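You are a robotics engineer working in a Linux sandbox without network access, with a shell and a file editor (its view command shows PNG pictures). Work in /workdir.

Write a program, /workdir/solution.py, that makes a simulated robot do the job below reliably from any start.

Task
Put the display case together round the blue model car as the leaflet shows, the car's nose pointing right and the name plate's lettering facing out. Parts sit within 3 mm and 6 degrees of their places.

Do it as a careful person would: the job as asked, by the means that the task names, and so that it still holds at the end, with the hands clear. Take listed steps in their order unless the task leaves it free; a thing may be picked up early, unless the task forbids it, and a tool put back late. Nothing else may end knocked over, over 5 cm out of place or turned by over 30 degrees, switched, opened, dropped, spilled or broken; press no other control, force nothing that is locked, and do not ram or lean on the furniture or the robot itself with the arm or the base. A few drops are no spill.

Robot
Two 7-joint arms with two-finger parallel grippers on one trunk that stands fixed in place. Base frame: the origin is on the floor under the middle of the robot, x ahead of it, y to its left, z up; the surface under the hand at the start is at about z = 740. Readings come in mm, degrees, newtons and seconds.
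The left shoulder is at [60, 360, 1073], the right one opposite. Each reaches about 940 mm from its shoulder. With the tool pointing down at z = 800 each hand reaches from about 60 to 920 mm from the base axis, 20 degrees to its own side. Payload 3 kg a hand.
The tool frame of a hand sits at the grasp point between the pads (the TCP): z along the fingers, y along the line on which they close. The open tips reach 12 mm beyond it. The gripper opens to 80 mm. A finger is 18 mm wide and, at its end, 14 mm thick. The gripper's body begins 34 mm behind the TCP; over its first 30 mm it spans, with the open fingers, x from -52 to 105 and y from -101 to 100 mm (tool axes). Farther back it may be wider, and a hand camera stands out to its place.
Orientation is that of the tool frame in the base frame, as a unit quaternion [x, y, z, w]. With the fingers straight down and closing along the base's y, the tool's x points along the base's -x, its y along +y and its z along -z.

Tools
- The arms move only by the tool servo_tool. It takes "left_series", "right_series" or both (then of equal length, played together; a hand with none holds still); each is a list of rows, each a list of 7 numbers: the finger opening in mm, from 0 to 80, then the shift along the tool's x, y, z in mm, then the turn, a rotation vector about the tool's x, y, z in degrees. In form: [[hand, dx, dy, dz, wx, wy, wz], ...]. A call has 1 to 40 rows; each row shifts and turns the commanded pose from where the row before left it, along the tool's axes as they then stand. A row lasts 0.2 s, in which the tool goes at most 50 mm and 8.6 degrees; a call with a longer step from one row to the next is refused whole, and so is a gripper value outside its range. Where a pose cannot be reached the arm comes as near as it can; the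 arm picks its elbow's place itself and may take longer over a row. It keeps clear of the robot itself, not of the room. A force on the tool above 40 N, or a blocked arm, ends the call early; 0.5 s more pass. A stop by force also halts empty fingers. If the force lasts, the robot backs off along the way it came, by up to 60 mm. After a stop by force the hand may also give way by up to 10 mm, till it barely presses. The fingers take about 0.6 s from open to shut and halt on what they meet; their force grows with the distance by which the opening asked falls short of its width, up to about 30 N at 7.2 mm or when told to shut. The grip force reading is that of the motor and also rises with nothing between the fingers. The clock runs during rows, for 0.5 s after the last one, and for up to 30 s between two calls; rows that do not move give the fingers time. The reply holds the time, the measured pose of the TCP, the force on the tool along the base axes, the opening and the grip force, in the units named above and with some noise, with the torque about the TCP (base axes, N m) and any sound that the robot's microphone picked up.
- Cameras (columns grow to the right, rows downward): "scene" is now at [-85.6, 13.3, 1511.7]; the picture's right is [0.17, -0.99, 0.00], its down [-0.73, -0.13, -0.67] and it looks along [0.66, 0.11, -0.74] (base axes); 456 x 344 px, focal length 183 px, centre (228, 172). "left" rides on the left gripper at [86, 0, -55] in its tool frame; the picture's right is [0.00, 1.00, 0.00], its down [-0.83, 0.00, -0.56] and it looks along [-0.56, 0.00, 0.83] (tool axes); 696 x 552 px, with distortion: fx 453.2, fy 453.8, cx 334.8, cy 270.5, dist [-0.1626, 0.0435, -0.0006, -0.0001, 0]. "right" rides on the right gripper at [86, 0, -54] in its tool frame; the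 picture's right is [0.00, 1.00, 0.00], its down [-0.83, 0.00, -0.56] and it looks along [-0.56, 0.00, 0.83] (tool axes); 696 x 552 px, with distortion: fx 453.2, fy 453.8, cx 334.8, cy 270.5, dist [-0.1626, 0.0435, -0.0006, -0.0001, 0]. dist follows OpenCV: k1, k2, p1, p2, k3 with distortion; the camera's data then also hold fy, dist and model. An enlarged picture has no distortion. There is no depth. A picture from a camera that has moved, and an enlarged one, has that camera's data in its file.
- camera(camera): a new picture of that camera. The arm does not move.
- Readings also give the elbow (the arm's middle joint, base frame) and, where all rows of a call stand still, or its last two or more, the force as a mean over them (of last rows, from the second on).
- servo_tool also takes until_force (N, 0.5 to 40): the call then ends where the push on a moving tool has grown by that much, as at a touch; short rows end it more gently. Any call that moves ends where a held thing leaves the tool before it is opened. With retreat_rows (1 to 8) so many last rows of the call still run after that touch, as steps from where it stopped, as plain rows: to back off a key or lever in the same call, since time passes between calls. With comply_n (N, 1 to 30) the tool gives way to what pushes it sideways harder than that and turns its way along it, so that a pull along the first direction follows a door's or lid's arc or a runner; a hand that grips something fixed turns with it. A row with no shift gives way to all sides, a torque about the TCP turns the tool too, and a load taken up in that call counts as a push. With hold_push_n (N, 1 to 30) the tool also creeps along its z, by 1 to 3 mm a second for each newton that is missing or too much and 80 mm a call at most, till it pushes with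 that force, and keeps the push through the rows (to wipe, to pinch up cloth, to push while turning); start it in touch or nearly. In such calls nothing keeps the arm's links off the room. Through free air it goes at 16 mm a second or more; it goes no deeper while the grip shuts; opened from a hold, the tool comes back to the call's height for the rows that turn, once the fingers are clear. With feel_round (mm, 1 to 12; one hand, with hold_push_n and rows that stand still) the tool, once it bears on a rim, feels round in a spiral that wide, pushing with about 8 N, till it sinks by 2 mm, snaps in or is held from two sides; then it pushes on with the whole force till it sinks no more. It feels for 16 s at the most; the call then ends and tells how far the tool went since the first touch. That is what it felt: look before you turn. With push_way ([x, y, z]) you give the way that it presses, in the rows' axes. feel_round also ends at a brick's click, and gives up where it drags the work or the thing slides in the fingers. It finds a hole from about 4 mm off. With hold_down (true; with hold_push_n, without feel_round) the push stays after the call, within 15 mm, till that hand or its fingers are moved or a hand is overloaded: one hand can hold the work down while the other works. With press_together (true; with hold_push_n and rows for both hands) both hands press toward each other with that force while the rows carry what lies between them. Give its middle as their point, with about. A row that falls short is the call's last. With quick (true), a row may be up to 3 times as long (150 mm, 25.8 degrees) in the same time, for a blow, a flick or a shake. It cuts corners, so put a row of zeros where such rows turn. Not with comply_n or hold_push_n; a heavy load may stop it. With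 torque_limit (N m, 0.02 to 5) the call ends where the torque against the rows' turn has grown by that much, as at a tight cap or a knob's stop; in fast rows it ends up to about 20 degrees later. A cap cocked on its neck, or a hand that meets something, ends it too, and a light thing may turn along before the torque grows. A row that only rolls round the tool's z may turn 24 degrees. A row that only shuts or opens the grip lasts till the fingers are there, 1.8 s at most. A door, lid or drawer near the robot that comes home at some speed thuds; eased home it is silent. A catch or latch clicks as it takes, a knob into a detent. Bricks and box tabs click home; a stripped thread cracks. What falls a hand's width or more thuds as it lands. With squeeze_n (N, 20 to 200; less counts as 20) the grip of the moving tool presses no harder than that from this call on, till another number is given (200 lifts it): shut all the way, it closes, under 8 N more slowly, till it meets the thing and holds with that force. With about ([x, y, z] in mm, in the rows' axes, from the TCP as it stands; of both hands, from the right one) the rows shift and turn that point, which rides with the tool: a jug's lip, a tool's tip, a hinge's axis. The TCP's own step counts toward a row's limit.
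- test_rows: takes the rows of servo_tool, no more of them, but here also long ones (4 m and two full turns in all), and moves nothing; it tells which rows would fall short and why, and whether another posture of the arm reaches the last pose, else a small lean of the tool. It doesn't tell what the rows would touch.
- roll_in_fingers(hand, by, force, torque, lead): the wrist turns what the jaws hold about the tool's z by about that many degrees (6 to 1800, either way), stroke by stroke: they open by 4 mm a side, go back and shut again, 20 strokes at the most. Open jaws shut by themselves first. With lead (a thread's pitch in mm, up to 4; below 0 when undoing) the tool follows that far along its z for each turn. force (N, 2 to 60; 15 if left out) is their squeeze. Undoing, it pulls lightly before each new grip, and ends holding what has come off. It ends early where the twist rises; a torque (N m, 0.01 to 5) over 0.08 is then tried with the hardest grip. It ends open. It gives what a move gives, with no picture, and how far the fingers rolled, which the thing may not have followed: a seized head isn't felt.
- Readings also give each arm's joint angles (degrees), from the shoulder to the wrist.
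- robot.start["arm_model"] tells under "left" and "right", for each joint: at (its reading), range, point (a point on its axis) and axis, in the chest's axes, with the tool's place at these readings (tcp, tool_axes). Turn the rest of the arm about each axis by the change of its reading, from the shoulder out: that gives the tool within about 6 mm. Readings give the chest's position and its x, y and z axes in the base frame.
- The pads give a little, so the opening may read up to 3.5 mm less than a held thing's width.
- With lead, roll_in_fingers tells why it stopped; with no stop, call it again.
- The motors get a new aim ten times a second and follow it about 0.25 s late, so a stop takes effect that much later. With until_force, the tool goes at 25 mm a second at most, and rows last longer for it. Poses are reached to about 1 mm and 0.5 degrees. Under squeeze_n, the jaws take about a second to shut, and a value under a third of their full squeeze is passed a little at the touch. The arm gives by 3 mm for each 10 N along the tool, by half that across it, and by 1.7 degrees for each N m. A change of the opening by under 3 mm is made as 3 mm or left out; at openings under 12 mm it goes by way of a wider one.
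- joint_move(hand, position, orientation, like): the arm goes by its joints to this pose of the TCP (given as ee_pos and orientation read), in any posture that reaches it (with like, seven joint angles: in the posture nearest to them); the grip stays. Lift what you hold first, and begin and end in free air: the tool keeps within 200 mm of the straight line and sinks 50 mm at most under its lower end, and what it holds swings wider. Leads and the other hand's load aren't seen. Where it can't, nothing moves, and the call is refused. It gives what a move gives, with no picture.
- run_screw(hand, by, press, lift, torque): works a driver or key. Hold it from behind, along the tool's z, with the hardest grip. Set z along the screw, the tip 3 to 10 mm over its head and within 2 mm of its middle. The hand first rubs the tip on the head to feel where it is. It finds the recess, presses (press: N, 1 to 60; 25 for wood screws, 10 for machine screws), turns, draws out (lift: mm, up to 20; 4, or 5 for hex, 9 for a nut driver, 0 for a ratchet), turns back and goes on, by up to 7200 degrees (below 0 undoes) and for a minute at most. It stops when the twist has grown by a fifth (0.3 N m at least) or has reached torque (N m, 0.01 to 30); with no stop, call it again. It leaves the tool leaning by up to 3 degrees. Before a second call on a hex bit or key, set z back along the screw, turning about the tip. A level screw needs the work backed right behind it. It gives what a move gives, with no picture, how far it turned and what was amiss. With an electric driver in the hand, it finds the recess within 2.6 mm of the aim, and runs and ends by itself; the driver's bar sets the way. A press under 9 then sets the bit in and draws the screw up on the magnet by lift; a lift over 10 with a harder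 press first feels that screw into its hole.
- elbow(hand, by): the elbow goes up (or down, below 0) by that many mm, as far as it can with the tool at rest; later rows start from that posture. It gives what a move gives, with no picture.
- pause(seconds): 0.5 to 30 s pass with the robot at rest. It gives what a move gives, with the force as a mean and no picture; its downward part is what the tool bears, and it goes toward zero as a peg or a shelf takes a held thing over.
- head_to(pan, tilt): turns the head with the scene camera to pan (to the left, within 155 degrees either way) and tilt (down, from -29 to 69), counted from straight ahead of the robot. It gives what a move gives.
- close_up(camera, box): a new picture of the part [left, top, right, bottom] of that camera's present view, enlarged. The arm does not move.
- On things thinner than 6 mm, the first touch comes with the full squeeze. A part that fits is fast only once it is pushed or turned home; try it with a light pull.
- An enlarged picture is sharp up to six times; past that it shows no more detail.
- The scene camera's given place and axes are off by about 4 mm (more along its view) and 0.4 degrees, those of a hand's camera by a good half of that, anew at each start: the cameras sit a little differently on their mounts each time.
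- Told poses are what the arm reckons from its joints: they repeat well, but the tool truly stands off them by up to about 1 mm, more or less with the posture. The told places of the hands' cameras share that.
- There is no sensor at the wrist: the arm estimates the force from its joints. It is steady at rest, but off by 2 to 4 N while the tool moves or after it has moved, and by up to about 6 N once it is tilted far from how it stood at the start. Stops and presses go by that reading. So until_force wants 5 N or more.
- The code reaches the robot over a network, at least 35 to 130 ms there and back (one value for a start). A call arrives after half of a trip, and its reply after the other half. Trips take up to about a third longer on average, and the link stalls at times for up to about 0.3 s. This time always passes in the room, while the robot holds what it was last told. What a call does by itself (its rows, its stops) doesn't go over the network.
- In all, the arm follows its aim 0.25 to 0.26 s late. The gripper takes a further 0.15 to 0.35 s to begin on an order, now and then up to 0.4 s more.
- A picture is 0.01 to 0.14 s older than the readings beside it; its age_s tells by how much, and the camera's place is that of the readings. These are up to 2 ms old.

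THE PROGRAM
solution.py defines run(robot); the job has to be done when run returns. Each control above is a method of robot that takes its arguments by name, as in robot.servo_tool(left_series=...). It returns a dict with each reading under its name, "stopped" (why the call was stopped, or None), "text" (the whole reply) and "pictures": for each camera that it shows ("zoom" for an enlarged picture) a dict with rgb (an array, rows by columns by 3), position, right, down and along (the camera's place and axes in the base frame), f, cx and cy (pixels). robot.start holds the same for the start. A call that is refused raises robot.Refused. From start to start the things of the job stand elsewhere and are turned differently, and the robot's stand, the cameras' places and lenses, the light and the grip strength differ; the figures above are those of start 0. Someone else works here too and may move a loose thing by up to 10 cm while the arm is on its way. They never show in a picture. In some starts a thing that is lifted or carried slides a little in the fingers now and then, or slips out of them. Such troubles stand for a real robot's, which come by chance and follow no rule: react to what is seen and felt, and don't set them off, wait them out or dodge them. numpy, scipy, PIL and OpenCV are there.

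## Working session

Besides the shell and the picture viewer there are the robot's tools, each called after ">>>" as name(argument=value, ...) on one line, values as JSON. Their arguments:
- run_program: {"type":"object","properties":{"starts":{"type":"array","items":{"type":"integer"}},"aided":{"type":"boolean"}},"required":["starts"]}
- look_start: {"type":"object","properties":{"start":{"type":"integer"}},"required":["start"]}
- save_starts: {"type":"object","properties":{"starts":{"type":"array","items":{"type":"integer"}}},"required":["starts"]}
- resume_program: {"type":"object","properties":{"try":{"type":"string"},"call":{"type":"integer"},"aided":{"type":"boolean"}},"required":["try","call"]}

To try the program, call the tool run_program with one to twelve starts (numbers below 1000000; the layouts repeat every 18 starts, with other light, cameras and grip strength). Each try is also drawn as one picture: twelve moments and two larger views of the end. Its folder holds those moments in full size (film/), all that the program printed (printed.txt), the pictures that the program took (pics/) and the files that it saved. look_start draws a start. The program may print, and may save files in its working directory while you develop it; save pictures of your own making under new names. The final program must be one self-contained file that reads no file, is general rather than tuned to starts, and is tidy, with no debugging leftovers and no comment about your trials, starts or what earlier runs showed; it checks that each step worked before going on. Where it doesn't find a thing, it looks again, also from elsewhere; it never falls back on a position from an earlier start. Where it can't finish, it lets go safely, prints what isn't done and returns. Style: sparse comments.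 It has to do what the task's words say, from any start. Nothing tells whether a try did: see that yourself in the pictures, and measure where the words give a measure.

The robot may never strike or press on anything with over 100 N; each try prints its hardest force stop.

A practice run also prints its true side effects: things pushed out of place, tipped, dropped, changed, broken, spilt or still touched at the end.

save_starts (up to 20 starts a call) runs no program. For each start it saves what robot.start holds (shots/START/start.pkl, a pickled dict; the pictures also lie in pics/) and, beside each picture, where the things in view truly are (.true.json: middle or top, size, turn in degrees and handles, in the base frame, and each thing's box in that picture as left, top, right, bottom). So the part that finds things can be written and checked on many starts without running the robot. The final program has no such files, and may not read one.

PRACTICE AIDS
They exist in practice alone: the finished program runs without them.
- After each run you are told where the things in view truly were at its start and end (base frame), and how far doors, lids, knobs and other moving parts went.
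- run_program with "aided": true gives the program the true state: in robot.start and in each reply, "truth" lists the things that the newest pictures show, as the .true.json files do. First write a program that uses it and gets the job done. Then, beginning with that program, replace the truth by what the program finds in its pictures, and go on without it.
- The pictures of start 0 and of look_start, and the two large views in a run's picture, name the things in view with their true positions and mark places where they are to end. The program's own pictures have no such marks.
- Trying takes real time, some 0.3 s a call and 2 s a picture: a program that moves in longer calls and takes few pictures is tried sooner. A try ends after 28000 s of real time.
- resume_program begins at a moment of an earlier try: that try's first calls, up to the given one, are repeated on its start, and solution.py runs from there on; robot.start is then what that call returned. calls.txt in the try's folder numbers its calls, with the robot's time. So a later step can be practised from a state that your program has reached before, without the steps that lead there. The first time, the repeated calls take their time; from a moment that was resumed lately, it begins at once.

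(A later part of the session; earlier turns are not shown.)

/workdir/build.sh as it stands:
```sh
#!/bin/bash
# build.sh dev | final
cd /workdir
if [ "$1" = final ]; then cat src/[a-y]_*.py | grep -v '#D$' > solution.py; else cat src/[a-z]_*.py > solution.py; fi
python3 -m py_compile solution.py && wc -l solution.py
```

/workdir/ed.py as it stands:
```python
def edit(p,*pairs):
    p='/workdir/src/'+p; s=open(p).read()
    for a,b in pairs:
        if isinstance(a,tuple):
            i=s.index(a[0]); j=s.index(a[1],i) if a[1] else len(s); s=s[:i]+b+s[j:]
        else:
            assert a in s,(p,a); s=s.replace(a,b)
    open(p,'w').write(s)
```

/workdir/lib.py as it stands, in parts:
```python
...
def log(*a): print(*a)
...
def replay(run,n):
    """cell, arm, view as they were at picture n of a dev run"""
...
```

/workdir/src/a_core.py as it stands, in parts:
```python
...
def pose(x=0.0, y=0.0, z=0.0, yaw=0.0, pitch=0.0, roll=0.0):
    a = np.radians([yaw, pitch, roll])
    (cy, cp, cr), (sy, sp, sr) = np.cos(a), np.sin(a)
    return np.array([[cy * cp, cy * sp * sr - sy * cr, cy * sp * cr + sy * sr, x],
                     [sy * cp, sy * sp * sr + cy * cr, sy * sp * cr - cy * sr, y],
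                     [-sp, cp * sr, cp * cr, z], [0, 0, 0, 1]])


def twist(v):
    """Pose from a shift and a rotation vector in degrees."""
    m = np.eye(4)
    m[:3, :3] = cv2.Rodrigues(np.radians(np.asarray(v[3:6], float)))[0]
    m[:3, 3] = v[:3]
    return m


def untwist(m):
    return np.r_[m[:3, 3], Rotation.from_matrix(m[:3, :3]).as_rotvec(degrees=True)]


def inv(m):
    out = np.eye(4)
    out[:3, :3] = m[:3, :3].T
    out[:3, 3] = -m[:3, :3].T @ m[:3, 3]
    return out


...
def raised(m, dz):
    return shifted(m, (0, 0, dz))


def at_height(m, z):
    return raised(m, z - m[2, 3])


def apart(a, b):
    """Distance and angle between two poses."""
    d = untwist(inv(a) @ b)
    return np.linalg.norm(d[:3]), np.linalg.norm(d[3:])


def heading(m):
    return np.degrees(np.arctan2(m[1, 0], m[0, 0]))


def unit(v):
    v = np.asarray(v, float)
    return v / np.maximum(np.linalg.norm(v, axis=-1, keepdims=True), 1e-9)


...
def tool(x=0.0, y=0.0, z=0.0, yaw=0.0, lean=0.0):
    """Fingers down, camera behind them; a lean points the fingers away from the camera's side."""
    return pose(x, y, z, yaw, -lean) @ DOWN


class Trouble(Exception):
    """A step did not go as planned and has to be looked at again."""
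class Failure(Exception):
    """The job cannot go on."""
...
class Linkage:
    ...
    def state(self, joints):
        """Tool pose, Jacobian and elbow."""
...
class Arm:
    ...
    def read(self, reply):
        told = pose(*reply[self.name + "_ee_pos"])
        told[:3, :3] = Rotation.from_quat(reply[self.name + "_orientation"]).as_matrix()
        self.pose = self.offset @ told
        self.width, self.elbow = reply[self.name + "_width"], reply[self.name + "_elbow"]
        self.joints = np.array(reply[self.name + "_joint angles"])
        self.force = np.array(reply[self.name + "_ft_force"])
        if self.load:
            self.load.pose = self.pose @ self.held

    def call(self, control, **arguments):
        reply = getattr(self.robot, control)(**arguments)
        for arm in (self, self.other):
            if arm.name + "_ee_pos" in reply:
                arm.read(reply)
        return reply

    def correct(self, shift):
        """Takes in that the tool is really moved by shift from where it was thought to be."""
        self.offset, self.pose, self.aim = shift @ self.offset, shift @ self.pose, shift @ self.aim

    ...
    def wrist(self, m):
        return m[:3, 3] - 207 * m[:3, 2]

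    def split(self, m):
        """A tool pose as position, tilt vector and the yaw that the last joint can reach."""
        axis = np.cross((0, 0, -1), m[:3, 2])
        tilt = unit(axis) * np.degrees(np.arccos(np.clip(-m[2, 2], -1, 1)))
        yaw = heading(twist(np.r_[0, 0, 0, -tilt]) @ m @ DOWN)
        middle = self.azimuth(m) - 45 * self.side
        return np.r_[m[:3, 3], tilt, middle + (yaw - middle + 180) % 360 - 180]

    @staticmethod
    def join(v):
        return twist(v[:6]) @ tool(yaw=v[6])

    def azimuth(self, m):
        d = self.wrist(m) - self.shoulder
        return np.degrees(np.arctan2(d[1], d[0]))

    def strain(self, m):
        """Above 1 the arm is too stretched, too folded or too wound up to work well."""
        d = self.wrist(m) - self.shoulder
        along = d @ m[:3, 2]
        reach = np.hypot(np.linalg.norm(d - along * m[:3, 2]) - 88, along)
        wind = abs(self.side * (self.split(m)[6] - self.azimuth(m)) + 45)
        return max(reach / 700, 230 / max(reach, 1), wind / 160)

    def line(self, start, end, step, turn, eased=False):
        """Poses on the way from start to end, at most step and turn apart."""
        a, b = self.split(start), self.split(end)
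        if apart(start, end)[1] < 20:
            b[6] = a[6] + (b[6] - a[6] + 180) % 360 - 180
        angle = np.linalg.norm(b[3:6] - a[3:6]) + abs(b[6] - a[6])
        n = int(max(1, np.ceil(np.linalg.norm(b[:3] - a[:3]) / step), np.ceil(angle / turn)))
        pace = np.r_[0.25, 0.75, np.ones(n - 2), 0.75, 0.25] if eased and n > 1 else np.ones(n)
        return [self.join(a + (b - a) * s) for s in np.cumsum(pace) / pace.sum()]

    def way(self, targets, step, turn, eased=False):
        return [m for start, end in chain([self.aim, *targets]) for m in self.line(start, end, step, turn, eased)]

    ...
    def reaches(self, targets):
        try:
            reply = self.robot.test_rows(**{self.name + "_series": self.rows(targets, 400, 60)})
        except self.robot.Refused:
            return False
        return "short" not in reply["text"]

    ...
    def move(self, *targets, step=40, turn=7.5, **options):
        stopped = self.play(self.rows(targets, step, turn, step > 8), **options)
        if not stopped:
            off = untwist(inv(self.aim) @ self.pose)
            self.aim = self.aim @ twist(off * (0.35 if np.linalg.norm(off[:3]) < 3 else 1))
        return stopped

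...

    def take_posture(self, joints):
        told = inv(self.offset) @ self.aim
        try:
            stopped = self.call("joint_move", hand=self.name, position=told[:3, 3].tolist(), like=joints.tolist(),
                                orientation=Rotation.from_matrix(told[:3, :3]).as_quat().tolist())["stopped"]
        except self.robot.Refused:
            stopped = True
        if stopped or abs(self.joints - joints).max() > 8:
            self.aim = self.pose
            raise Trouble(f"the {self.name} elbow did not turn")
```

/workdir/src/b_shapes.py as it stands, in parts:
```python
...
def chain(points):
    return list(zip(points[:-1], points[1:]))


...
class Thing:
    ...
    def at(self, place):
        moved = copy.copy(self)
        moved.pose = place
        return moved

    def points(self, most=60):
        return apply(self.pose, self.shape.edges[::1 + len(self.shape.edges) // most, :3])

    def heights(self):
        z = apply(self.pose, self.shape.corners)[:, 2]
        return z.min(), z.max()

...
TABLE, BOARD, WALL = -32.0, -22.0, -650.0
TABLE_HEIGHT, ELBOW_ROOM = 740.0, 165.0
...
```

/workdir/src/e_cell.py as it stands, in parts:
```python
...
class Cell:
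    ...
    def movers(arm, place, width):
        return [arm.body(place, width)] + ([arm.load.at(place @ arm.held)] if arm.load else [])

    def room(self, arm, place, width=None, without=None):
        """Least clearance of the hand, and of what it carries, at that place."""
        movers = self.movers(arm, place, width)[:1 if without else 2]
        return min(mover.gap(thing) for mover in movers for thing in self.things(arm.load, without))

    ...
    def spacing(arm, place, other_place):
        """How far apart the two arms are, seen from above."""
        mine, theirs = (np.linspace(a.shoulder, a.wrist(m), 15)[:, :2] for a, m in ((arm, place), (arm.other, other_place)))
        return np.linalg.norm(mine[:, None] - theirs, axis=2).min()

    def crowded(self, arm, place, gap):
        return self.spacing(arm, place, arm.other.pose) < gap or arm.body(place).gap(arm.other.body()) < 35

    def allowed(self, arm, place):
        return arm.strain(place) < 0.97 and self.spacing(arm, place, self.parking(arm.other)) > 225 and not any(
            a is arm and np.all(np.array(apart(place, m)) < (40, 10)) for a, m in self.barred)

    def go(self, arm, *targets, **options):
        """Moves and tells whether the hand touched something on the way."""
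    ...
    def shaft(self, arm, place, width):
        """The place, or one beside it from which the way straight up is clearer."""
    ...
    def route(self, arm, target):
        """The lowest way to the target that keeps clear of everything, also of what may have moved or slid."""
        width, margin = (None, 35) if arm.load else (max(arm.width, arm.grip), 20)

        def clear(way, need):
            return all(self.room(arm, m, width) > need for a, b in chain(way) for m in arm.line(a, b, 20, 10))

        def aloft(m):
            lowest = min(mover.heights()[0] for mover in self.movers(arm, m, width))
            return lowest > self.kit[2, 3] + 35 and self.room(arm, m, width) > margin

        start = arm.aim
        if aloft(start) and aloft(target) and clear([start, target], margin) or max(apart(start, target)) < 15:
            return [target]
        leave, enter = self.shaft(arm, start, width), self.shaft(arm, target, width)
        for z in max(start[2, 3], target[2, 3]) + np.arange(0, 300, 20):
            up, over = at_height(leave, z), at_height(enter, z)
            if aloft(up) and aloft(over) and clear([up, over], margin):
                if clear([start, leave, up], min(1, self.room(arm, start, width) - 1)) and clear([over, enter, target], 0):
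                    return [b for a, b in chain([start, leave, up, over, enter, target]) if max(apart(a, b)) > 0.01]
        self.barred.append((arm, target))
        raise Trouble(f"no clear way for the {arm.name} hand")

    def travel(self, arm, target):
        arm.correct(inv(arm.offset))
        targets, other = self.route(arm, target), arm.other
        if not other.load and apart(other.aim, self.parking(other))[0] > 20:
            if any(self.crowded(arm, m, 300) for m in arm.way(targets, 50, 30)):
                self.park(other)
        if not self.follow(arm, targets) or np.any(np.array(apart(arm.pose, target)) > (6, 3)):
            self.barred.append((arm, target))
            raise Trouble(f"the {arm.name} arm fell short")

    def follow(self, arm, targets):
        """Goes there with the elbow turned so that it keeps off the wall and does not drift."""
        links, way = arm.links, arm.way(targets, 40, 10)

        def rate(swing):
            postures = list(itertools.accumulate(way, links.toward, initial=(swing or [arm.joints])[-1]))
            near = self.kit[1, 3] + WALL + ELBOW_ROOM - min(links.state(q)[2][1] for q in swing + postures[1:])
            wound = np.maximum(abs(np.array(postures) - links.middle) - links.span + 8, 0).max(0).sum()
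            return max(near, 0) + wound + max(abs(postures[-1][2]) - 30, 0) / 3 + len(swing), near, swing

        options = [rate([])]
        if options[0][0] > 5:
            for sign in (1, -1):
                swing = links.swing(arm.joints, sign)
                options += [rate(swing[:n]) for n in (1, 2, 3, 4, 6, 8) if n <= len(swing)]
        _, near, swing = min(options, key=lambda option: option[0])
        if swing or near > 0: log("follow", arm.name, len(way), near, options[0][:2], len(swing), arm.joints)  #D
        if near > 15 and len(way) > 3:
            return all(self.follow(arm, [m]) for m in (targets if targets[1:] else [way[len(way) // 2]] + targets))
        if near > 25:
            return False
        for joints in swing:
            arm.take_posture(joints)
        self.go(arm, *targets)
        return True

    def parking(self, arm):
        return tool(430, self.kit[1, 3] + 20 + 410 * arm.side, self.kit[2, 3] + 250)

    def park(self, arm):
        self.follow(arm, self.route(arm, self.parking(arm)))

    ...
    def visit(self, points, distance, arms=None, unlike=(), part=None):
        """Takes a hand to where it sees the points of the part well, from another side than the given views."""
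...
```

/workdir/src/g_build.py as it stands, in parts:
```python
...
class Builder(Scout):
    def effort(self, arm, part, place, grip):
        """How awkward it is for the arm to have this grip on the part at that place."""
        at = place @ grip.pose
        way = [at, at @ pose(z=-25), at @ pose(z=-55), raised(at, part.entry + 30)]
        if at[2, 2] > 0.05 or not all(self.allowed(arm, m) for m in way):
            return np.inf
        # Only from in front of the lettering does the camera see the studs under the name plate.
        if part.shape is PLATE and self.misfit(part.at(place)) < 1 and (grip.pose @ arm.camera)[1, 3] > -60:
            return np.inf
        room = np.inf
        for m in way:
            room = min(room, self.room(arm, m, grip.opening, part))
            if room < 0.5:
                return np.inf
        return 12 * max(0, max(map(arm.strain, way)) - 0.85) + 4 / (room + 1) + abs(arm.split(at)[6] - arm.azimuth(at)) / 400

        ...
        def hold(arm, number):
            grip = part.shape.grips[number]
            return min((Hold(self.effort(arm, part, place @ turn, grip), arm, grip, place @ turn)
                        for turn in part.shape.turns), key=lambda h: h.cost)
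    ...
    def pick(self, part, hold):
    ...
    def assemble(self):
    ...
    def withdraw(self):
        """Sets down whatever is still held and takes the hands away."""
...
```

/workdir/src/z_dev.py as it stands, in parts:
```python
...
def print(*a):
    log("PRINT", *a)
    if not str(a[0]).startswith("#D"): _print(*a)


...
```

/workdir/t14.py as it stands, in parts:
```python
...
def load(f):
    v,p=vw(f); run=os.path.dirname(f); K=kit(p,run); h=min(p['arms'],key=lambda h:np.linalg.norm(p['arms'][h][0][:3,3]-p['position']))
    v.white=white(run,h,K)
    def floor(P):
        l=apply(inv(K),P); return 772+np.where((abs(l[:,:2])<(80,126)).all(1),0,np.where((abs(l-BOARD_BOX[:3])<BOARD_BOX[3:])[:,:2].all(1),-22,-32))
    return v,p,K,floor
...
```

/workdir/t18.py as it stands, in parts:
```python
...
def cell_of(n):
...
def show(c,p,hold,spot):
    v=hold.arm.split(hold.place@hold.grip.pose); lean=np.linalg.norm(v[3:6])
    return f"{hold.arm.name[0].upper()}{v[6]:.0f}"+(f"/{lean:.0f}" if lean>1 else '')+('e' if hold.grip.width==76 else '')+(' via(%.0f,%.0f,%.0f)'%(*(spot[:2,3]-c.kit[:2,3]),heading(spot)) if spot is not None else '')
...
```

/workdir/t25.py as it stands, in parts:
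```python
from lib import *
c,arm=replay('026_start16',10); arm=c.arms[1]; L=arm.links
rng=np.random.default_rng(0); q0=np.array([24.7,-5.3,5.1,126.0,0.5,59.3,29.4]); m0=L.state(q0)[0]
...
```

```bash
cd /workdir && python3 - <<'E'
from ed import edit
edit('a_core.py',
(("        middle = self.azimuth(m) - 45 * self.side\n","\n    @staticmethod\n    def join"),
'''        x, y, _ = self.wrist(m) - self.shoulder
        middle = np.degrees(np.arctan2(y, x)) - 45 * self.side + self.wind(m)
        return np.r_[m[:3, 3], tilt, middle + wrapped(yaw - middle)]
'''),
(("    def azimuth(self, m):","    def strain("),
'''    def wind(self, m):
        """Roughly how far the last joint stands from the middle of its range."""
        x, y, _ = (unit(self.wrist(m) - self.shoulder) - (0, 0, 0.4)) @ m[:3, :3]
        return wrapped(45 * self.side - np.degrees(np.arctan2(y, -x)))

'''),
('''        wind = abs(self.side * (self.split(m)[6] - self.azimuth(m)) + 45)
        return max(reach / 700, 230 / max(reach, 1), wind / 160)''','''        return max(reach / 700, 230 / max(reach, 1), abs(self.wind(m)) / 160)'''),
("            b[6] = a[6] + (b[6] - a[6] + 180) % 360 - 180","            b[6] = a[6] + wrapped(b[6] - a[6])"),
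("def unit(v):",'''def wrapped(angle):
    return (angle + 180) % 360 - 180


def unit(v):'''),
(("        try:\n            stopped = self.call(\"joint_move\"",None),
'''        try:
            reply = self.call("joint_move", hand=self.name, position=told[:3, 3].tolist(), like=joints.tolist(),
                              orientation=Rotation.from_matrix(told[:3, :3]).as_quat().tolist())
        except self.robot.Refused:
            return
        if reply["stopped"]:
            self.aim = self.pose
            raise Trouble(f"the {self.name} arm was stopped: {reply['stopped']}")
'''))
edit('g_build.py',("abs(arm.split(at)[6] - arm.azimuth(at)) / 400","abs(arm.wind(at) - 45 * arm.side) / 400"))
edit('e_cell.py',
(("        width, margin = (None, 35)","        self.barred.append((arm, target))\n        raise Trouble(f\"no clear"),
'''        start, width = arm.aim, None if arm.load else max(arm.width, arm.grip)

        def clear(way, need):
            return all(self.room(arm, m, width) > need for a, b in chain(way) for m in arm.line(a, b, 20, 10))

        def aloft(a, b, margin):
            lowest = min(mover.heights()[0] for m in (a, b) for mover in self.movers(arm, m, width))
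            return lowest > self.kit[2, 3] + 35 and clear([a, b], margin)

        margins = (35, 20, 8) if arm.load else (20, 8)
        if max(apart(start, target)) < 15 or aloft(start, target, margins[0]):
            return [target]
        leave, enter = self.shaft(arm, start, width), self.shaft(arm, target, width)
        for margin, z in itertools.product(margins, max(start[2, 3], target[2, 3]) + np.arange(0, 300, 20)):
            up, over = at_height(leave, z), at_height(enter, z)
            if max(arm.strain(up), arm.strain(over)) < max(0.99, arm.strain(start) + 0.01) and aloft(up, over, margin):
                if clear([start, leave, up], min(1, self.room(arm, start, width) - 1)) and clear([over, enter, target], 0):
                    return [b for a, b in chain([start, leave, up, over, enter, target]) if max(apart(a, b)) > 0.01]
'''),
(("        def rate(swing):","    def parking("),
'''        def rate(swing):
            postures = np.array(list(itertools.accumulate(way, links.toward, initial=(swing or [arm.joints])[-1])))
            near = self.kit[1, 3] + WALL + ELBOW_ROOM - min(links.state(q)[2][1] for q in [*swing, *postures[1:]])
            wound = np.maximum(abs(postures - links.middle) - links.span + 8, 0).max(0).sum()
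            return max(near, 0) + min(wound, 30) / 3 + max(abs(postures[-1, 2]) - 30, 0) / 3 + len(swing), near, swing

        cost, near, swing = rate([])
        if cost > 5:
            swings = [links.swing(arm.joints, sign) for sign in (1, -1)]
            options = [rate(swing[:n]) for swing in swings for n in (1, 2, 3, 4, 6, 8) if n <= len(swing)]
            _, near, swing = min([(cost, near, [])] + options, key=lambda option: option[0])
        if swing or near > 0: log("follow", arm.name, len(way), near, cost, len(swing), arm.joints)  #D
        if swing and (near < 15 or len(way) < 4):
            for joints in swing[::-2][::-1]:
                arm.take_posture(joints)
            near = rate([])[1]
        if near > 15 and len(way) > 3:
            return all(self.follow(arm, [m]) for m in (targets if targets[1:] else [way[len(way) // 2]] + targets))
        if near > 25 or not arm.reaches(targets):
            return False
        self.go(arm, *targets)
        return True

'''),
('''        self.follow(arm, self.route(arm, self.parking(arm)))''','''        if not self.follow(arm, self.route(arm, self.parking(arm))):
            raise Trouble(f"the {arm.name} arm cannot make room")'''))
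E
cat t18.py | head -40; grep -n "azimuth" *.py src/*.py | grep -v solution | head
```

```text
from lib import *
import json
class R: pass
def cell_of(n):
    r=R(); r.start=pickle.load(open(f'shots/{n}/start.pkl','rb')); c=Builder(r,kit_parts())
    for a in c.arms: c.set_up(a)
    d=json.load(open(glob.glob(f'shots/{n}/pics/*scene.true.json')[0])); d=d if isinstance(d,list) else d['things']
    g=lambda s:[t for t in d if s in t['name']][0]
    c.lay_out(pose(*g('plinth')['centre'][:2],772))
    for p in c.parts:
        if p.shape in (POST,LONG_PANE,SHORT_PANE): p.pose=c.kit@p.home
        else:
            t=g({'car':'model car','lid':'lid'}.get(p.name,p.name)); p.pose=pose(*t['centre'],t['yaw'],0,-90 if t['tilt']>45 else 0)
            if 0<t['tilt']<45: p.pose=twist([*t['centre'],t['tilt']*(1 if p.shape is CAR else -1),0,0])@pose(yaw=t['yaw'])
    return c
def show(c,p,hold,spot):
    v=hold.arm.split(hold.place@hold.grip.pose); lean=np.linalg.norm(v[3:6])
    return f"{hold.arm.name[0].upper()}{v[6]:.0f}"+(f"/{lean:.0f}" if lean>1 else '')+('e' if hold.grip.width==76 else '')+(' via(%.0f,%.0f,%.0f)'%(*(spot[:2,3]-c.kit[:2,3]),heading(spot)) if spot is not None else '')
def step(c,p,G,onward):
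    h=c.plan(p,G,onward); a=h.arm; a.load,a.held,a.hold=p,inv(h.grip.pose),h.grip; got=[]
    c.put=lambda arm,place,final: got.append((place,final))
    c.deliver(a,G,onward); a.load=None; p.pose=got[0][0]
    return show(c,p,h,None if got[0][1] else p.pose),got[0][1]
if __name__=='__main__':
  for n in map(int,sys.argv[1:]):
    c=cell_of(n); t0=time.time(); out=[]; plate=c.parts[-1]
    onward=functools.partial(c.handy,plate)
    try:
        if not onward(plate.pose): out.append('pre '+step(c,plate,None,onward)[0])
        for p in c.parts:
            G=c.kit@p.goal
            for _ in range(3):
                o,f=step(c,p,G,lambda s:c.link(p,c.site(p,s),c.site(p,G))); out.append(o)
                if f: break
    except Failure as e: out.append(str(e))
    print(n,c.kit[:2,3],'%.0fs'%(time.time()-t0),' | '.join(out),flush=True)
t25.py:7:    tilt=t*np.array([np.cos(a),np.sin(a),0]); m=arm.join(np.r_[p,tilt,0.]); yaw=arm.azimuth(m)+45; m=arm.join(np.r_[p,tilt,yaw])
t25.py:15:    rows.append([t,q[5],q[4],(arm.azimuth(m)-yaw-q[6]+180)%360-180]+est)
```

```bash
cd /workdir && cat > mock.py <<'E'
"""whole program on an ideal robot with ideal vision: tests planner and routes"""
import lib, t18
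from lib import *
from types import SimpleNamespace as NS
L=[]
lib.log=lambda *a: L.append(a)
class Mock:
    class Refused(Exception): pass
    def __init__(s,c): s.c=c; s.q={a.name:a.joints.copy() for a in c.arms}; s.p={a.name:a.pose.copy() for a in c.arms}; s.w={'left':80.,'right':80.}; s.t=0; s.arms={a.name:a for a in c.arms}; s.notes=[]; s.low=1e9; s.hold=None; s.place=None
    def reply(s,stopped=None,text=''):
        r=dict(stopped=stopped,text=text)
        for n,a in s.arms.items():
            r.update({n+'_ee_pos':s.p[n][:3,3],n+'_orientation':Rotation.from_matrix(s.p[n][:3,:3]).as_quat(),n+'_width':s.w[n],n+'_elbow':a.links.state(s.q[n])[2],n+'_joint angles':s.q[n],n+'_ft_force':[0,0,0]})
        return r
    def step(s,a,q,p):
        k=a.links
        for _ in range(4):
            now,J,_e=k.state(q); miss=(untwist(inv(now)@p).reshape(2,3)@now[:3,:3].T).ravel()
            free=np.ones(7,bool)
            for _ in range(3):
                d=np.zeros(7); d[free]=np.linalg.lstsq(J[:,free],miss,rcond=None)[0]; d*=min(1,25/max(abs(d).max(),1e-9))
                over=abs(q+d-k.middle)>k.span
                if not (over&free).any(): break
                free&=~over
            q=np.clip(q+d,k.middle-k.span,k.middle+k.span)
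            if max(apart(k.state(q)[0],p))<.5: break
        return q,np.any(np.array(apart(k.state(q)[0],p))>(3,2))
    def test_rows(s,**kw):
        (key,rows),=kw.items(); n=key.split('_')[0]; a=s.arms[n]; q,p=s.q[n],s.p[n]
        for r in rows:
            m=int(max(np.linalg.norm(r[1:4])/40,np.linalg.norm(r[4:])/8))+1; p0=p
            for i in range(m):
                p=p0@twist(np.array(r[1:])*(i+1)/m); q,bad=s.step(a,q,p)
                if bad: s.notes.append(f'{n} test short {q.round()}'); return s.reply(text='short')
        return s.reply()
    def servo_tool(s,until_force=None,**kw):
        kw={k:v for k,v in kw.items() if k.endswith('series')}
        (key,rows),=kw.items(); n=key.split('_')[0]; a=s.arms[n]; s.t+=1+.2*len(rows)
        for r in rows:
            p=s.p[n]@twist(r[1:])
            if until_force==8 and a.load and s.place is not None and (p@a.held)[2,3]<s.place[2,3]:
                s.p[n]=raised(p,s.place[2,3]-(p@a.held)[2,3]); return s.reply('force')
            s.p[n]=p; s.q[n],bad=s.step(a,s.q[n],p)
            if bad: s.notes.append(f'{n} SHORT {p[:3,3].round()} {s.q[n].round()}')
            s.w[n]=r[0] if r[0]>0 else s.hold.grip.width-.5 if not a.load else s.w[n]
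            s.low=min(s.low,a.links.state(s.q[n])[2][1]-s.c.kit[1,3]-WALL)
            if s.c.spacing(a,p,a.other.pose)<200 : s.notes.append(f'{n} close {s.c.spacing(a,p,a.other.pose):.0f}')
        return s.reply()
    def joint_move(s,hand,like,**k): s.q[hand]=np.array(like); s.t+=1.3; return s.reply()
def fake(thing,views,*a,**k): return NS(pose=thing.pose,match=.9,matches=[.9],count=99,x=np.zeros(9),least=.9)
lib.locate=fake
def build(n):
    c=t18.cell_of(n); m=Mock(c); c.robot=m; true={id(p):p.pose for p in c.parts}; out=[]
    for a in c.arms: a.robot=m; a.pose=a.aim=m.p[a.name]=a.links.state(a.joints)[0]
    c.survey=lambda:[c.travel(a,c.kit@tool(-45,60*a.side,175,-20*a.side)) for a in c.arms]
    def look(a):
        v=copy.copy(a.eye); v.pose=a.pose@a.camera; v.doubt=np.ones(3); return v
    c.look=c.anchored=look
    c.in_hand=lambda arm,views:NS(held=arm.held,match=.9,matches=[.9],count=99,x=np.zeros(10),least=.9)
    def find(p): c.visit(p.at(true[id(p)]).points(),max(190,2*p.shape.radius),part=p); p.pose=true[id(p)]
    c.find=find; pick,put=c.pick,c.put
    def pick2(p,h): m.hold=h; out.append(p.name.split()[-1]+':'+t18.show(c,p,h,None)); return pick(p,h)
    def put2(a,place,final):
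        m.place=place; r=put(a,place,final); m.place=None
        if not final: out.append('via(%.0f,%.0f,%.0f)'%(*(place[:2,3]-c.kit[:2,3]),heading(place)))
        return r
    c.pick,c.put=pick2,put2
    for p in c.parts: p.pose=None
    lib.print=lambda *a: out.append('!'+' '.join(map(str,a)))
    return c,m,true,out
def report(n,c,m,out,t0): print(n,c.kit[:2,3],'cpu %.0f sim %.0f elbow %.0f'%(time.time()-t0,m.t,m.low),all(p.seated for p in c.parts),' '.join(out),*sorted(set(m.notes))[:4],flush=True)
if __name__=='__main__':
  for n in map(int,sys.argv[1:]):
    t0=time.time(); c,m,true,out=build(n)
    try: c.assemble()
    except (Trouble,Failure) as e: out.append('STOP '+str(e))
    c.withdraw(); report(n,c,m,out,t0)
E
(timeout 560 python3 mock.py 0 1 2 3 4 5 6 7 8 > tmp/a.txt 2>&1 & timeout 560 python3 mock.py 16 9 10 11 12 13 14 15 17 > tmp/b.txt 2>&1; wait); cat tmp/a.txt tmp/b.txt | cut -c1-520
```

```text
0 [507. 115.] cpu 12 sim 422 elbow 162 True plate:L-0 via(-160,80,-90) post:L-90 post:L-90 post:L-90 post:L0 car:R180 pane:L0 pane:R0 pane:L-0 pane:L0 lid:L-48 plate:R-0/23e
1 [457. 115.] cpu 215 sim 507 elbow 167 True plate:L-2 via(0,240,-60) post:L-90 post:L-90 post:L-90 post:L0 car:R47/5 pane:R0 pane:R-0 pane:L0 pane:L-0 lid:L20 plate:L30/23e !the left arm fell short plate:L-60 via(60,240,-90) plate:L-0/23e !the left arm fell short !the left arm fell short via(60,240,-90) plate:L0/15e via(-160,40,-90) plate:R-0/23e left test short [ 78.  -2. -89. 160. -93.  10. 110.] left test short [-56. -11. 105. 163. -64.   6. 113.] left test short [-80. -26. 111. 161. -67. -13. 105.]
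2 [657. 115.] cpu 14 sim 430 elbow 161 True plate:L81e via(-160,160,-90) post:L0/22 post:L0/22 post:L0/30 post:L0/22 car:R67/13 pane:L0 pane:R0/8 pane:L0/15 pane:L0/15 lid:L80 plate:L0/30e !the left arm fell short plate:L-0/45e !the left arm fell short plate:R-0/23e left test short [  82.   -4.  -81.  154. -112.    5.  111.] left test short [ -1.  -9.  31. 173.  41. -27. -11.]
3 [607.  15.] cpu 11 sim 425 elbow 196 True plate:L-0 via(-60,200,-90) post:L-90 post:L-90/8 post:R90/8 post:L0/22 car:R80/5 pane:R0 pane:R-0 pane:L-0/15 pane:L-0/8 lid:L71/4 plate:L0/30e
4 [607. -35.] cpu 12 sim 440 elbow 291 True plate:L-19 via(-60,200,-90) post:L-90/8 post:L90/22 post:R90 post:R0/22 car:R94/5 pane:R-0 pane:R-0 pane:L0/22 pane:L-0/8 lid:L75/4 plate:L-0/30e
5 [657. 115.] cpu 14 sim 437 elbow 166 True plate:L0 via(-160,160,-90) post:L-0/22 post:L-0/22 post:L0/30 post:L0/22 car:R-54/5 pane:L-0 pane:R0/8 pane:L0/15 pane:L-0/15 lid:L13/4 plate:L-0/30e !the left arm fell short plate:L-0/45e !the left arm fell short plate:R0/23e left test short [ -3.  -9.  34. 173.  40. -27. -10.] left test short [ 104.  -11. -104.  154. -113.   11.  108.]
6 [507.  15.] cpu 24 sim 407 elbow 188 False post:L-90 post:L-90 post:R90 post:L0/8 car:R180 pane:R0 pane:R0 pane:L0 pane:L-0 lid:L-77/4 plate:L-92/30e !the left arm fell short via(-160,80,-90) plate:R-0/30e !the left arm cannot make room plate:R-0/30e !the left arm cannot make room plate:R-0/30e !the left arm cannot make room plate:R-0/30e !the left arm cannot make room plate:R-0/30e !the left arm cannot make room plate:R-0/30e !the left arm cannot make room STOP the name plate could not be brought to its place !t
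7 [457. 115.] cpu 205 sim 539 elbow 161 True plate:L0 via(0,240,-60) post:L-90 post:L-90 post:L-90 post:L-0 car:R47/5 via(0,-480,-90) car:R90 pane:R0 pane:R-0 pane:L0 pane:L0 lid:L54/4 plate:L30/23e !the left arm fell short plate:L-60 via(60,240,-90) plate:L-0/23e !the left arm fell short !the left arm fell short via(60,240,-90) plate:L0/15e via(-160,40,-90) plate:R-0/23e left test short [ 77.  -3. -88. 160. -92.  10. 110.] left test short [-57. -12. 106. 163. -63.   5. 113.] left test short [-81. -26. 112. 161. -6
8 [557.  15.] cpu 11 sim 432 elbow 172 True plate:L0 via(-160,160,-90) post:L-90 post:L-90 post:R90 post:L0/22 car:R83/5 pane:R0 pane:R0 pane:L0 pane:L-0 lid:L83/4 plate:R-0/30e
16 [507. 115.] cpu 12 sim 452 elbow 161 True plate:R-5/15e via(-160,0,-90) post:L-90 post:L-90 post:L-90 post:L0 car:R85/5 pane:L0 pane:R0 pane:L-0 pane:L0 lid:L80/4 plate:R-0/30e
9 [457.  15.] cpu 16 sim 432 elbow 168 True plate:R38 via(-160,120,-90) post:L-90 post:L-90 post:R90 post:R0 car:R-66/5 pane:R-0 pane:R0 pane:L0 pane:L-0 lid:L-85/5 plate:R-0/23e
10 [607.  65.] cpu 11 sim 436 elbow 173 True plate:L-25 via(-60,200,-90) post:L-90 post:L-90 post:L-90/22 post:L0/22 car:R180 pane:R0 pane:R0 pane:L-0/8 pane:L0 lid:L84 plate:L-0/30e
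11 [557. 115.] cpu 8 sim 390 elbow 169 True post:L-90 post:L-90 post:L-90 post:L-0/8 car:R-24/10 pane:L0 pane:R0 pane:L-0 pane:L0 lid:L-39 plate:L-103/30e
12 [557.  15.] cpu 9 sim 405 elbow 199 True post:L-90 post:L-90 post:R90 post:L0/22 car:R34 pane:R0 pane:R-0 pane:L0 pane:L0 lid:L-81/6 plate:L-86/30e
13 [607.  65.] cpu 8 sim 412 elbow 167 True post:L-90 post:L-90 post:L-90/22 post:L0/22 car:R15/9 pane:R-0 pane:R0 pane:L0/8 pane:L0 lid:L92 plate:L-99/30e
14 [657. 115.] cpu 15 sim 470 elbow 168 True plate:L-0 via(-160,160,-90) post:L0/22 post:L0/22 post:L-0/30 post:L0/22 car:R67/5 via(60,-480,-90) car:R90/8 pane:L0 pane:R-0/8 pane:L0/15 pane:L-0/15 lid:L-84 plate:L-0/30e !the left arm fell short plate:L-0/45e !the left arm fell short plate:R0/23e left test short [  85.   -5.  -85.  154. -112.    5.  110.] left test short [ -9. -10.  39. 174.  37. -26.  -7.]
15 [657.  65.] cpu 13 sim 453 elbow 163 True plate:L-6 via(-160,160,-90) post:L0/22 post:L0/22 post:R0/30 post:L0/22 car:R180 pane:R-0/15 pane:R0/8 pane:L-0/22 pane:L-0/15 lid:L-87 plate:L0/30e
17 [557. 115.] cpu 9 sim 417 elbow 168 True plate:L0 via(-60,200,-90) post:L-90 post:L-90 post:L-90 post:L-0/8 car:R25 pane:L0 pane:R-0 pane:L0 pane:L0 lid:L-60 plate:L-0/23e
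```

```bash
cd /workdir && cat > t26.py <<'E'
from mock import *
for n in map(int,sys.argv[1:]):
    c,m,true,out=build(n)
    f=c.follow
    def follow(arm,targets):
        q=arm.joints.copy(); a=arm.aim; r=f(arm,targets)
        if not r:
            print('FAIL',arm.name,q,arm.joints,m.notes[-1:]); 
            for t in [a]+targets: print('    ',arm.split(t),round(arm.strain(t),2))
            if len(m.notes)>1: raise Failure('x')
        return r
    c.follow=follow
    try: c.assemble()
    except Failure: pass
E
python3 t26.py 2 6
```

```text
FAIL left [ -3.22  32.31  28.32 102.2  -19.23  50.32  33.83] [ -3.22  32.31  28.32 102.2  -19.23  50.32  33.83] ['left test short [  82.   -4.  -81.  154. -112.    5.  111.]']
     [667. 115. 909.  -0.  -0.  -0.  -0.] 0.81
     [463.25 275.   909.    -0.   -30.    -0.    -0.  ] 0.97
     [463.25 275.   810.46  -0.   -30.    -0.    -0.  ] 0.87
FAIL left [ -3.22  32.31  28.32 102.2  -19.23  50.32  33.83] [-11.41  35.42  38.05 101.7  -26.86  52.26  38.33] ['left test short [ -1.  -9.  31. 173.  41. -27. -11.]']
     [667. 115. 909.  -0.  -0.  -0.  -0.] 0.81
     [ 667.  115. 1129.   -0.   -0.   -0.   -0.] 0.89
     [ 447.5  275.  1129.    -0.   -45.    -0.     0. ] 0.96
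     [447.5 275.  801.5  -0.  -45.   -0.   -0. ] 0.88
FAIL left [  -4.35   18.15   20.63  144.57   65.31   25.31 -138.63] [  28.44   17.62  -11.71  143.49   74.25   33.74 -143.14] ['left test short [107.  30. -67. 144. -67.  -4. 117.]']
     [472.17 207.   800.66 -29.98   1.05   0.   -92.  ] 0.67
     [472.17 207.   910.66 -29.98   1.05   0.   -92.  ] 0.69
     [416.32  32.68 910.66   0.   -30.     0.     0.  ] 0.7
     [416.32  32.68 830.66   0.   -30.     0.     0.  ] 0.73
     [434.    15.   830.66   0.   -30.     0.     0.  ] 0.73
FAIL left [151.02  63.79 -61.81 155.97 108.17  24.9   -5.7 ] [131.59  42.65 -51.48 150.59 117.41   2.25 -28.4 ] ['left test short [ 163.   31. -101.  139.  164.  -31. -102.]']
     [317.    95.   803.96   0.   -30.     0.     0.  ] 0.94
     [ 317.   95. 1022.    0.  -30.    0.    0.] 0.94
     [ 430.  445. 1022.    0.   -0.    0.    0.] 0.7
```

```bash
cd /workdir && cat > t27.py <<'E'
from lib import *
from scipy.optimize import least_squares
c,arm=replay('026_start16',10)
def est(a,m):
    d=a.wrist(m)-a.shoulder; z=m[:3,2]; f=unit(d)
    for _ in range(4):
        w=d-88*unit(f-(f@z)*z); r=np.linalg.norm(w); u=w/r
        cb=np.clip((r*r+393**2-326**2)/(2*r*393),-1,1); down=unit(np.cross(u,np.cross(u,(0,0,1))))
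        bend=np.arccos(cb)-np.radians(12); f=np.cos(bend)*u+np.sin(bend)*down
    side=unit(np.cross((0,0,1),u)); under=np.cross(f,side)*-1
    return np.degrees(np.arctan2(z@side,z@under)),np.degrees(np.arccos(f@z)),r
def ik(a,m,j5,j6):
    d=a.wrist(m)-a.shoulder; az=np.degrees(np.arctan2(d[1],d[0]))
    def F(x): return untwist(inv(m)@a.links.state(np.insert(x,2,0))[0])*(1,1,1,5,5,5)
    best=[]
    for j7 in (-90,0,90):
        s=least_squares(F,[az*-a.side,10,130,j5,j6,j7],max_nfev=40)
        if s.cost<1: return np.insert(s.x,2,0)
for K in ((457,115),(457,15),(507,115),(557,15),(607,-35),(657,115)):
  for a in c.arms:
    o=[]
    for lean in (23,30):
        m=tool(K[0]-68-5,K[1],790,0,lean); e=est(a,m); q=ik(a,m,0,30)
        o.append((np.array(e).round(),q.round()[3:] if q is not None else None))
    print(K,a.name[0],*o)
E
python3 t27.py | sed 's/array//g'
```

```text
(457, 115) l (([ 45.,  17., 311.]), ([154.,  61., -22.,  -4.])) (([ 62.,  18., 323.]), ([156.,  53., -32.,   6.]))
(457, 115) r (([-33.,  38., 463.]), ([ 89., 144., -37., -84.])) (([-45.,  38., 460.]), ([ 94., 129., -37., -67.]))
(457, 15) l (([ 41.,  26., 363.]), ([124., 117., -23., -57.])) (([ 57.,  26., 364.]), ([133.,  91., -28., -26.]))
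(457, 15) r (([-39.,  29., 384.]), ([116., 126., -26., -66.])) (([-54.,  29., 384.]), ([124., 103., -29., -38.]))
(507, 115) l (([ 42.,  17., 338.]), ([146.,  68., -19., -18.])) (([ 56.,  17., 355.]), ([150.,  53., -30.,  -1.]))
(507, 115) r (([-31.,  39., 487.]), ([118., -55.,  22., 102.])) (([-43.,  37., 483.]), ([ 86., 132., -38., -76.]))
(557, 15) l (([ 34.,  27., 423.]), ([105., 135., -26., -88.])) (([ 50.,  24., 421.]), ([116., 102., -25., -51.]))
(557, 15) r (([-32.,  30., 443.]), ([ 98., 140., -29., -92.])) (([-48.,  27., 439.]), ([108., 114., -27., -62.]))
(607, -35) l (([ 28.,  33., 489.]), ([  81.,  149.,  -34., -107.])) (([ 42.,  29., 483.]), ([ 90., 128., -31., -83.]))
(607, -35) r (([-30.,  27., 446.]), ([  98.,  141.,  -26., -101.])) (([-46.,  23., 442.]), ([110., 107., -24., -62.]))
(657, 115) l (([ 25.,  22., 444.]), ([  99.,  145.,  -22., -115.])) (([ 41.,  17., 442.]), ([119.,  83., -19., -47.]))
(657, 115) r (([-23.,  44., 577.]), ([ 98., -40.,  24.,  78.])) (([-34.,  39., 568.]), ([  28.,  151.,  -54., -116.]))
```

```bash
cd /workdir && sed -i 's/np.arccos(cb)-np.radians(12)/np.arccos(cb)+np.radians(12)/; s/e=est(a,m); q=ik(a,m,0,30)/e=est(a,m); q=ik(a,m,e[0]*a.side,e[1])/' t27.py && python3 t27.py | sed 's/array//g'
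```

```text
(457, 115) l (([ 90.,  12., 387.]), ([154.,  61., -22.,  -4.])) (([114.,  19., 365.]), ([156.,  53., -32.,   6.]))
(457, 115) r (([-56.,  23., 485.]), ([ 89., 144., -37., -84.])) (([-70.,  26., 489.]), ([ 94., 129., -37., -67.]))
(457, 15) l (([ 73.,  16., 423.]), ([124., 117., -23., -57.])) (([ 91.,  21., 416.]), ([133.,  91., -28., -26.]))
(457, 15) r (([-70.,  17., 434.]), ([116., 126., -26., -66.])) (([-86.,  22., 431.]), ([124., 103., -29., -38.]))
(507, 115) l (([ 75.,  12., 428.]), ([146.,  68., -19., -18.])) (([110.,  16., 403.]), ([150.,  53., -30.,  -1.]))
(507, 115) r (([-54.,  22., 507.]), ([ 80., 147., -39., -93.])) (([-68.,  25., 512.]), ([ 86., 132., -38., -76.]))
(557, 15) l (([ 60.,  15., 480.]), ([105., 135., -26., -88.])) (([ 83.,  18., 479.]), ([116., 102., -25., -51.]))
(557, 15) r (([-60.,  16., 486.]), ([ 98., 140., -29., -92.])) (([-79.,  19., 490.]), ([108., 114., -27., -62.]))
(607, -35) l (([ 53.,  17., 517.]), ([  81.,  149.,  -34., -107.])) (([ 71.,  19., 527.]), ([ 90., 128., -31., -83.]))
(607, -35) r (([-53.,  14., 503.]), ([  98.,  141.,  -26., -101.])) (([-76.,  16., 507.]), ([110., 107., -24., -62.]))
(657, 115) l (([ 34.,  14., 534.]), ([  99.,  145.,  -22., -115.])) (([ 65.,  12., 532.]), ([119.,  83., -19., -47.]))
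(657, 115) r (([-40.,  24., 586.]), ([ 98., -40.,  24.,  78.])) (([-57.,  24., 587.]), ([  28.,  151.,  -54., -116.]))
```

```bash
cd /workdir && cat > e.py <<'E'
import pickle
def run(robot):
    l, r = Arm(robot, "left"), Arm(robot, "right")
    l.other, r.other = r, l
    out=[]
    for a in (l,r): a.move(tool(430, 60+20+410*a.side, 1022))
    for K in ((457,115),(457,15),(507,115),(507,15),(557,115),(557,15),(607,-35),(607,65),(657,115)):
      for a in (l,r):
        for lean in (23,30):
          G=tool(K[0]-68-5,K[1],790,0,lean)
          for sx,sy in ((None,0),(-160,-80),(-160,0),(-160,80),(-160,160),(-60,200)):
            if sx is None: ts=[at_height(G,900),G]
            else:
                S=tool(K[0]+sx-5,K[1]+sy,758 if sx<-100 else 768,0,lean)
                ts=[at_height(S,900),S,at_height(S,880),at_height(G,880),G]
            rows=a.rows(ts,400,60)
            t=robot.test_rows(**{a.name+"_series":rows})["text"]
            out.append((K,a.name,lean,(sx,sy),t,len(rows)))
    pickle.dump((out,l.joints,r.joints),open("out.pkl","wb"))
E
cat src/a_core.py src/b_shapes.py e.py > solution.py
```

```text
(no output)
```

>>> run_program(starts=[9], aided=true)

```text
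start 9: the program ran to its end; ended at 35 s after 218 calls; force stops 0; side effects: none; picture: runs/028_start9/film.png
truly, at the start (base frame, mm): slotted corner post middle [615.0, 105.0, 793.0], turned -90.0 degrees; slotted corner post middle [615.0, 55.0, 793.0], turned -90.0 degrees; slotted corner post middle [615.0, 5.0, 793.0], turned -90.0 degrees; slotted corner post middle [615.0, -45.0, 793.0], turned -90.0 degrees; blue model car middle [462.0, -364.0, 769.0], turned 114.0 degrees; long clear pane middle [490.0, -160.0, 784.0], turned 0.0 degrees; long clear pane middle [490.0, -200.0, 784.0], turned 0.0 degrees; short clear pane middle [602.0, 200.0, 784.0], turned 0.0 degrees; short clear pane middle [602.0, 160.0, 784.0], turned 0.0 degrees; clear case lid middle [460.0, 349.0, 764.0], turned 5.0 degrees; name plate middle [393.0, 193.0, 759.0], turned -142.0 degrees; display case leaflet middle [816.0, 142.0, 873.0], turned -83.0 degrees; case plinth middle [457.0, 15.0, 765.0], turned -90.0 degrees; display case project board middle [510.0, 5.0, 754.0], turned -90.0 degrees
truly, at the end (base frame, mm): slotted corner post middle [615.0, 105.0, 793.0], turned -90.0 degrees; slotted corner post middle [615.0, 55.0, 793.0], turned -90.0 degrees; slotted corner post middle [615.0, 5.0, 793.0], turned -90.0 degrees; slotted corner post middle [615.0, -45.0, 793.0], turned -90.0 degrees; blue model car middle [462.0, -364.0, 769.0], turned 114.0 degrees; long clear pane middle [490.0, -160.0, 784.0], turned 0.0 degrees; long clear pane middle [490.0, -200.0, 784.0], turned 0.0 degrees; short clear pane middle [602.0, 200.0, 784.0], turned 0.0 degrees; short clear pane middle [602.0, 160.0, 784.0], turned 0.0 degrees; clear case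 lid middle [460.0, 349.0, 764.0], turned 5.0 degrees; name plate middle [393.0, 193.0, 759.0], turned -142.0 degrees; folded blue t-shirt middle [610.0, 703.0, 771.0], turned -89.0 degrees; folded blue t-shirt middle [613.0, 707.0, 750.0], turned -91.0 degrees; case plinth middle [457.0, 15.0, 765.0], turned -90.0 degrees; display case project board middle [510.0, 5.0, 754.0], turned -90.0 degrees
```

```bash
cd /workdir && python3 - <<'E'
import pickle,re,collections
out,ql,qr=pickle.load(open('runs/028_start9/out.pkl','rb')); print(ql,qr)
T=collections.defaultdict(str); why=collections.Counter()
for K,n,lean,s,t,k in out:
    m=re.search(r'row (\d+)',t) if 'short' in t else None
    T[K]+=(f' {n[0]}{lean}:' if s[0] is None else '')+(m.group(1) if m else '.')
    if m: why[re.sub(r'[\d.]+','',t)[:230]]+=1
for K in T: print(K,T[K])
for w,c in why.most_common(5): print(c,w)
E
```

```text
[ -5.9 -24.3 -13.2 150.7  -6.7  53.2 -13.9] [  6.7 -27.9  -2.1 154.4  -1.1  53.5   5.5]
(457, 115)  l23:...11. l30:..211. r23:...... r30:....2.
(457, 15)  l23:....1. l30:...21. r23:...... r30:......
(507, 115)  l23:....1. l30:...11. r23:...... r30:......
(507, 15)  l23:...... l30:....1. r23:...... r30:......
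(557, 115)  l23:...... l30:...... r23:...... r30:......
(557, 15)  l23:...... l30:...... r23:...... r30:......
(607, -35)  l23:...... l30:...... r23:...... r30:......
(607, 65)  l23:...... l30:...... r23:...... r30:......
(657, 115)  l23:...... l30:...... r23:.....2 r30:.....3
3 left hand would fall short: row , , ,  (row : joint  at its end ( is at the shoulder); short by  mm and  degrees; another posture of the arm reaches the last pose)
3 left hand would fall short: row , , , ,  (row : the arm would meet the robot's body; short by  mm and  degrees; another posture of the arm reaches the last pose)
1 left hand would fall short: row ,  (row : joint ,  at its end ( is at the shoulder); short by  mm and  degrees; another posture of the arm reaches the last pose)
1 right hand would fall short: row , ,  (row : the arm would meet the other arm; short by  mm and  degrees; another posture of the arm reaches the last pose)
1 left hand would fall short: row , ,  (row : joint ,  at its end ( is at the shoulder); short by  mm and  degrees; another posture of the arm reaches the last pose)
```

```bash
cd /workdir && python3 - <<'E'
from ed import edit
edit('a_core.py',
("    def take_posture(self, joints):\n        told = inv(self.offset) @ self.aim\n","    def take_posture(self, joints, place):\n        told = inv(self.offset) @ place\n"),
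('''        if reply["stopped"]:
            self.aim = self.pose
            raise Trouble(f"the {self.name} arm was stopped: {reply['stopped']}")
''','''        self.aim = self.pose if reply["stopped"] else place
        if reply["stopped"]:
            raise Trouble(f"the {self.name} arm was stopped: {reply['stopped']}")
'''),
("        self.aim = self.pose\n        self.grip = 80.0\n","        self.aim, self.easy, self.grip = self.pose, self.joints, 80.0\n"))
edit('e_cell.py',
("arm.take_posture(joints)","arm.take_posture(joints, arm.aim)"),
(("    def travel(self","    def follow("),
'''    def travel(self, arm, target):
        """Goes to the target; where the arm's posture does not let it, by way of its parking place."""
        arm.correct(inv(arm.offset))
        for _ in range(2):
            targets, other = self.route(arm, target), arm.other
            if not other.load and apart(other.aim, self.parking(other))[0] > 20:
                if any(self.crowded(arm, m, 300) for m in arm.way(targets, 50, 30)):
                    self.park(other)
            if self.follow(arm, targets) and np.all(np.array(apart(arm.pose, target)) < (6, 3)):
                return
            log("PRINT short", arm.name, arm.split(arm.aim), arm.split(target), arm.joints)  #D
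            self.park(arm)
        self.barred.append((arm, target))
        raise Trouble(f"the {arm.name} arm fell short")

'''),
(("        if not self.follow(arm, self.route(arm, self.parking","    def look("),
'''        place = self.parking(arm)
        if not self.follow(arm, self.route(arm, place)):
            self.go(arm, self.shaft(arm, arm.aim, None), at_height(arm.aim, place[2, 3]))
            arm.take_posture(arm.easy, place)

'''))
edit('g_build.py',("not all(self.allowed(arm, m) for m in way):","not all(self.allowed(arm, m) for m in way) or arm.strain(at_height(at, self.kit[2, 3] + 130)) > 0.99:"))
s=open('mock.py').read()
s=s.replace("if bad: s.notes.append(f'{n} test short {q.round()}'); return s.reply(text='short')","if a.strain(p)>1.05: s.notes.append(f'{n} test short {a.split(p).round()}'); return s.reply(text='short')")
s=s.replace("            if bad: s.notes.append(f'{n} SHORT {p[:3,3].round()} {s.q[n].round()}')\n","")
s=s.replace("def joint_move(s,hand,like,**k): s.q[hand]=np.array(like); s.t+=1.3; return s.reply()","""def joint_move(s,hand,like,position,orientation):
        p=pose(*position); p[:3,:3]=Rotation.from_quat(orientation).as_matrix(); q=np.array(like)
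        for w in s.arms[hand].line(s.arms[hand].links.state(q)[0],p,30,8): q=s.step(s.arms[hand],q,w)[0]
        s.q[hand],s.p[hand]=q,p; s.t+=1.3; return s.reply()""")
s=s.replace("p0=p\n","p0=p\n").replace("; q,bad=s.step(a,q,p)\n","\n")
open('mock.py','w').write(s)
E
sed -i 's/self.go(arm, self.shaft(arm, arm.aim, None), at_height(arm.aim, place\[2, 3\]))/foot = self.shaft(arm, arm.aim, None)\n            self.go(arm, foot, at_height(foot, place[2, 3]))/' src/e_cell.py
(timeout 560 python3 mock.py 0 1 2 3 4 5 6 7 8 > tmp/a.txt 2>&1 & timeout 560 python3 mock.py 16 9 10 11 12 13 14 15 17 > tmp/b.txt 2>&1; wait); cat tmp/a.txt tmp/b.txt | sed -E 's/(post|pane):[^ ]* //g' | cut -c1-300
```

```text
0 [507. 115.] cpu 14 sim 422 elbow 162 True plate:L-0 via(-160,80,-90) car:R180 lid:L-48 plate:R-0/23e
1 [457. 115.] cpu 13 sim 421 elbow 167 True plate:L-2 via(0,240,-60) car:R47/5 lid:L20 plate:L30/23e
2 [657. 115.] cpu 13 sim 425 elbow 161 True plate:L81e via(-160,160,-90) car:R67/13 lid:L80 plate:L0/30e
3 [607.  15.] cpu 11 sim 425 elbow 196 True plate:L-0 via(-60,200,-90) car:R80/5 lid:L71/4 plate:L0/30e
4 [607. -35.] cpu 10 sim 440 elbow 291 True plate:L-19 via(-60,200,-90) car:R94/5 lid:L75/4 plate:L-0/30e
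5 [657. 115.] cpu 10 sim 433 elbow 166 True plate:L0 via(-160,160,-90) car:R-54/5 lid:L13/4 plate:L-0/30e
6 [507.  15.] cpu 8 sim 403 elbow 188 True car:R180 lid:L-77/4 plate:L-92/30e
7 [457. 115.] cpu 17 sim 452 elbow 162 True plate:L0 via(0,240,-60) car:R47/5 via(0,-480,-90) car:R90 lid:L54/4 plate:L30/23e
8 [557.  15.] cpu 12 sim 431 elbow 172 True plate:L0 via(-160,160,-90) car:R83/5 lid:L83/4 plate:R-0/30e
16 [507. 115.] cpu 14 sim 451 elbow 161 True plate:R-5/15e via(-160,0,-90) car:R85/5 lid:L80/4 plate:R-0/30e
9 [457.  15.] cpu 13 sim 431 elbow 168 True plate:R38 via(-160,120,-90) car:R-66/5 lid:L-85/5 plate:R-0/23e
10 [607.  65.] cpu 12 sim 435 elbow 173 True plate:L-25 via(-60,200,-90) car:R180 lid:L84 plate:L-0/30e
11 [557. 115.] cpu 7 sim 389 elbow 169 True car:R-24/10 lid:L-39 plate:L-103/30e
12 [557.  15.] cpu 7 sim 404 elbow 199 True car:R34 lid:L-81/6 plate:L-86/30e
13 [607.  65.] cpu 8 sim 412 elbow 167 True car:R15/9 lid:L92 plate:L-99/30e
14 [657. 115.] cpu 11 sim 465 elbow 168 True plate:L-0 via(-160,160,-90) car:R67/5 via(60,-480,-90) car:R90/8 lid:L-84 plate:L-0/30e
15 [657.  65.] cpu 14 sim 451 elbow 163 True plate:L-6 via(-160,160,-90) car:R180 lid:L-87 plate:L0/30e
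17 [557. 115.] cpu 10 sim 415 elbow 168 True plate:L0 via(-60,200,-90) car:R25 lid:L-60 plate:L-0/23e
```

```bash
cd /workdir && ./build.sh dev
```

```text
1498 solution.py
```

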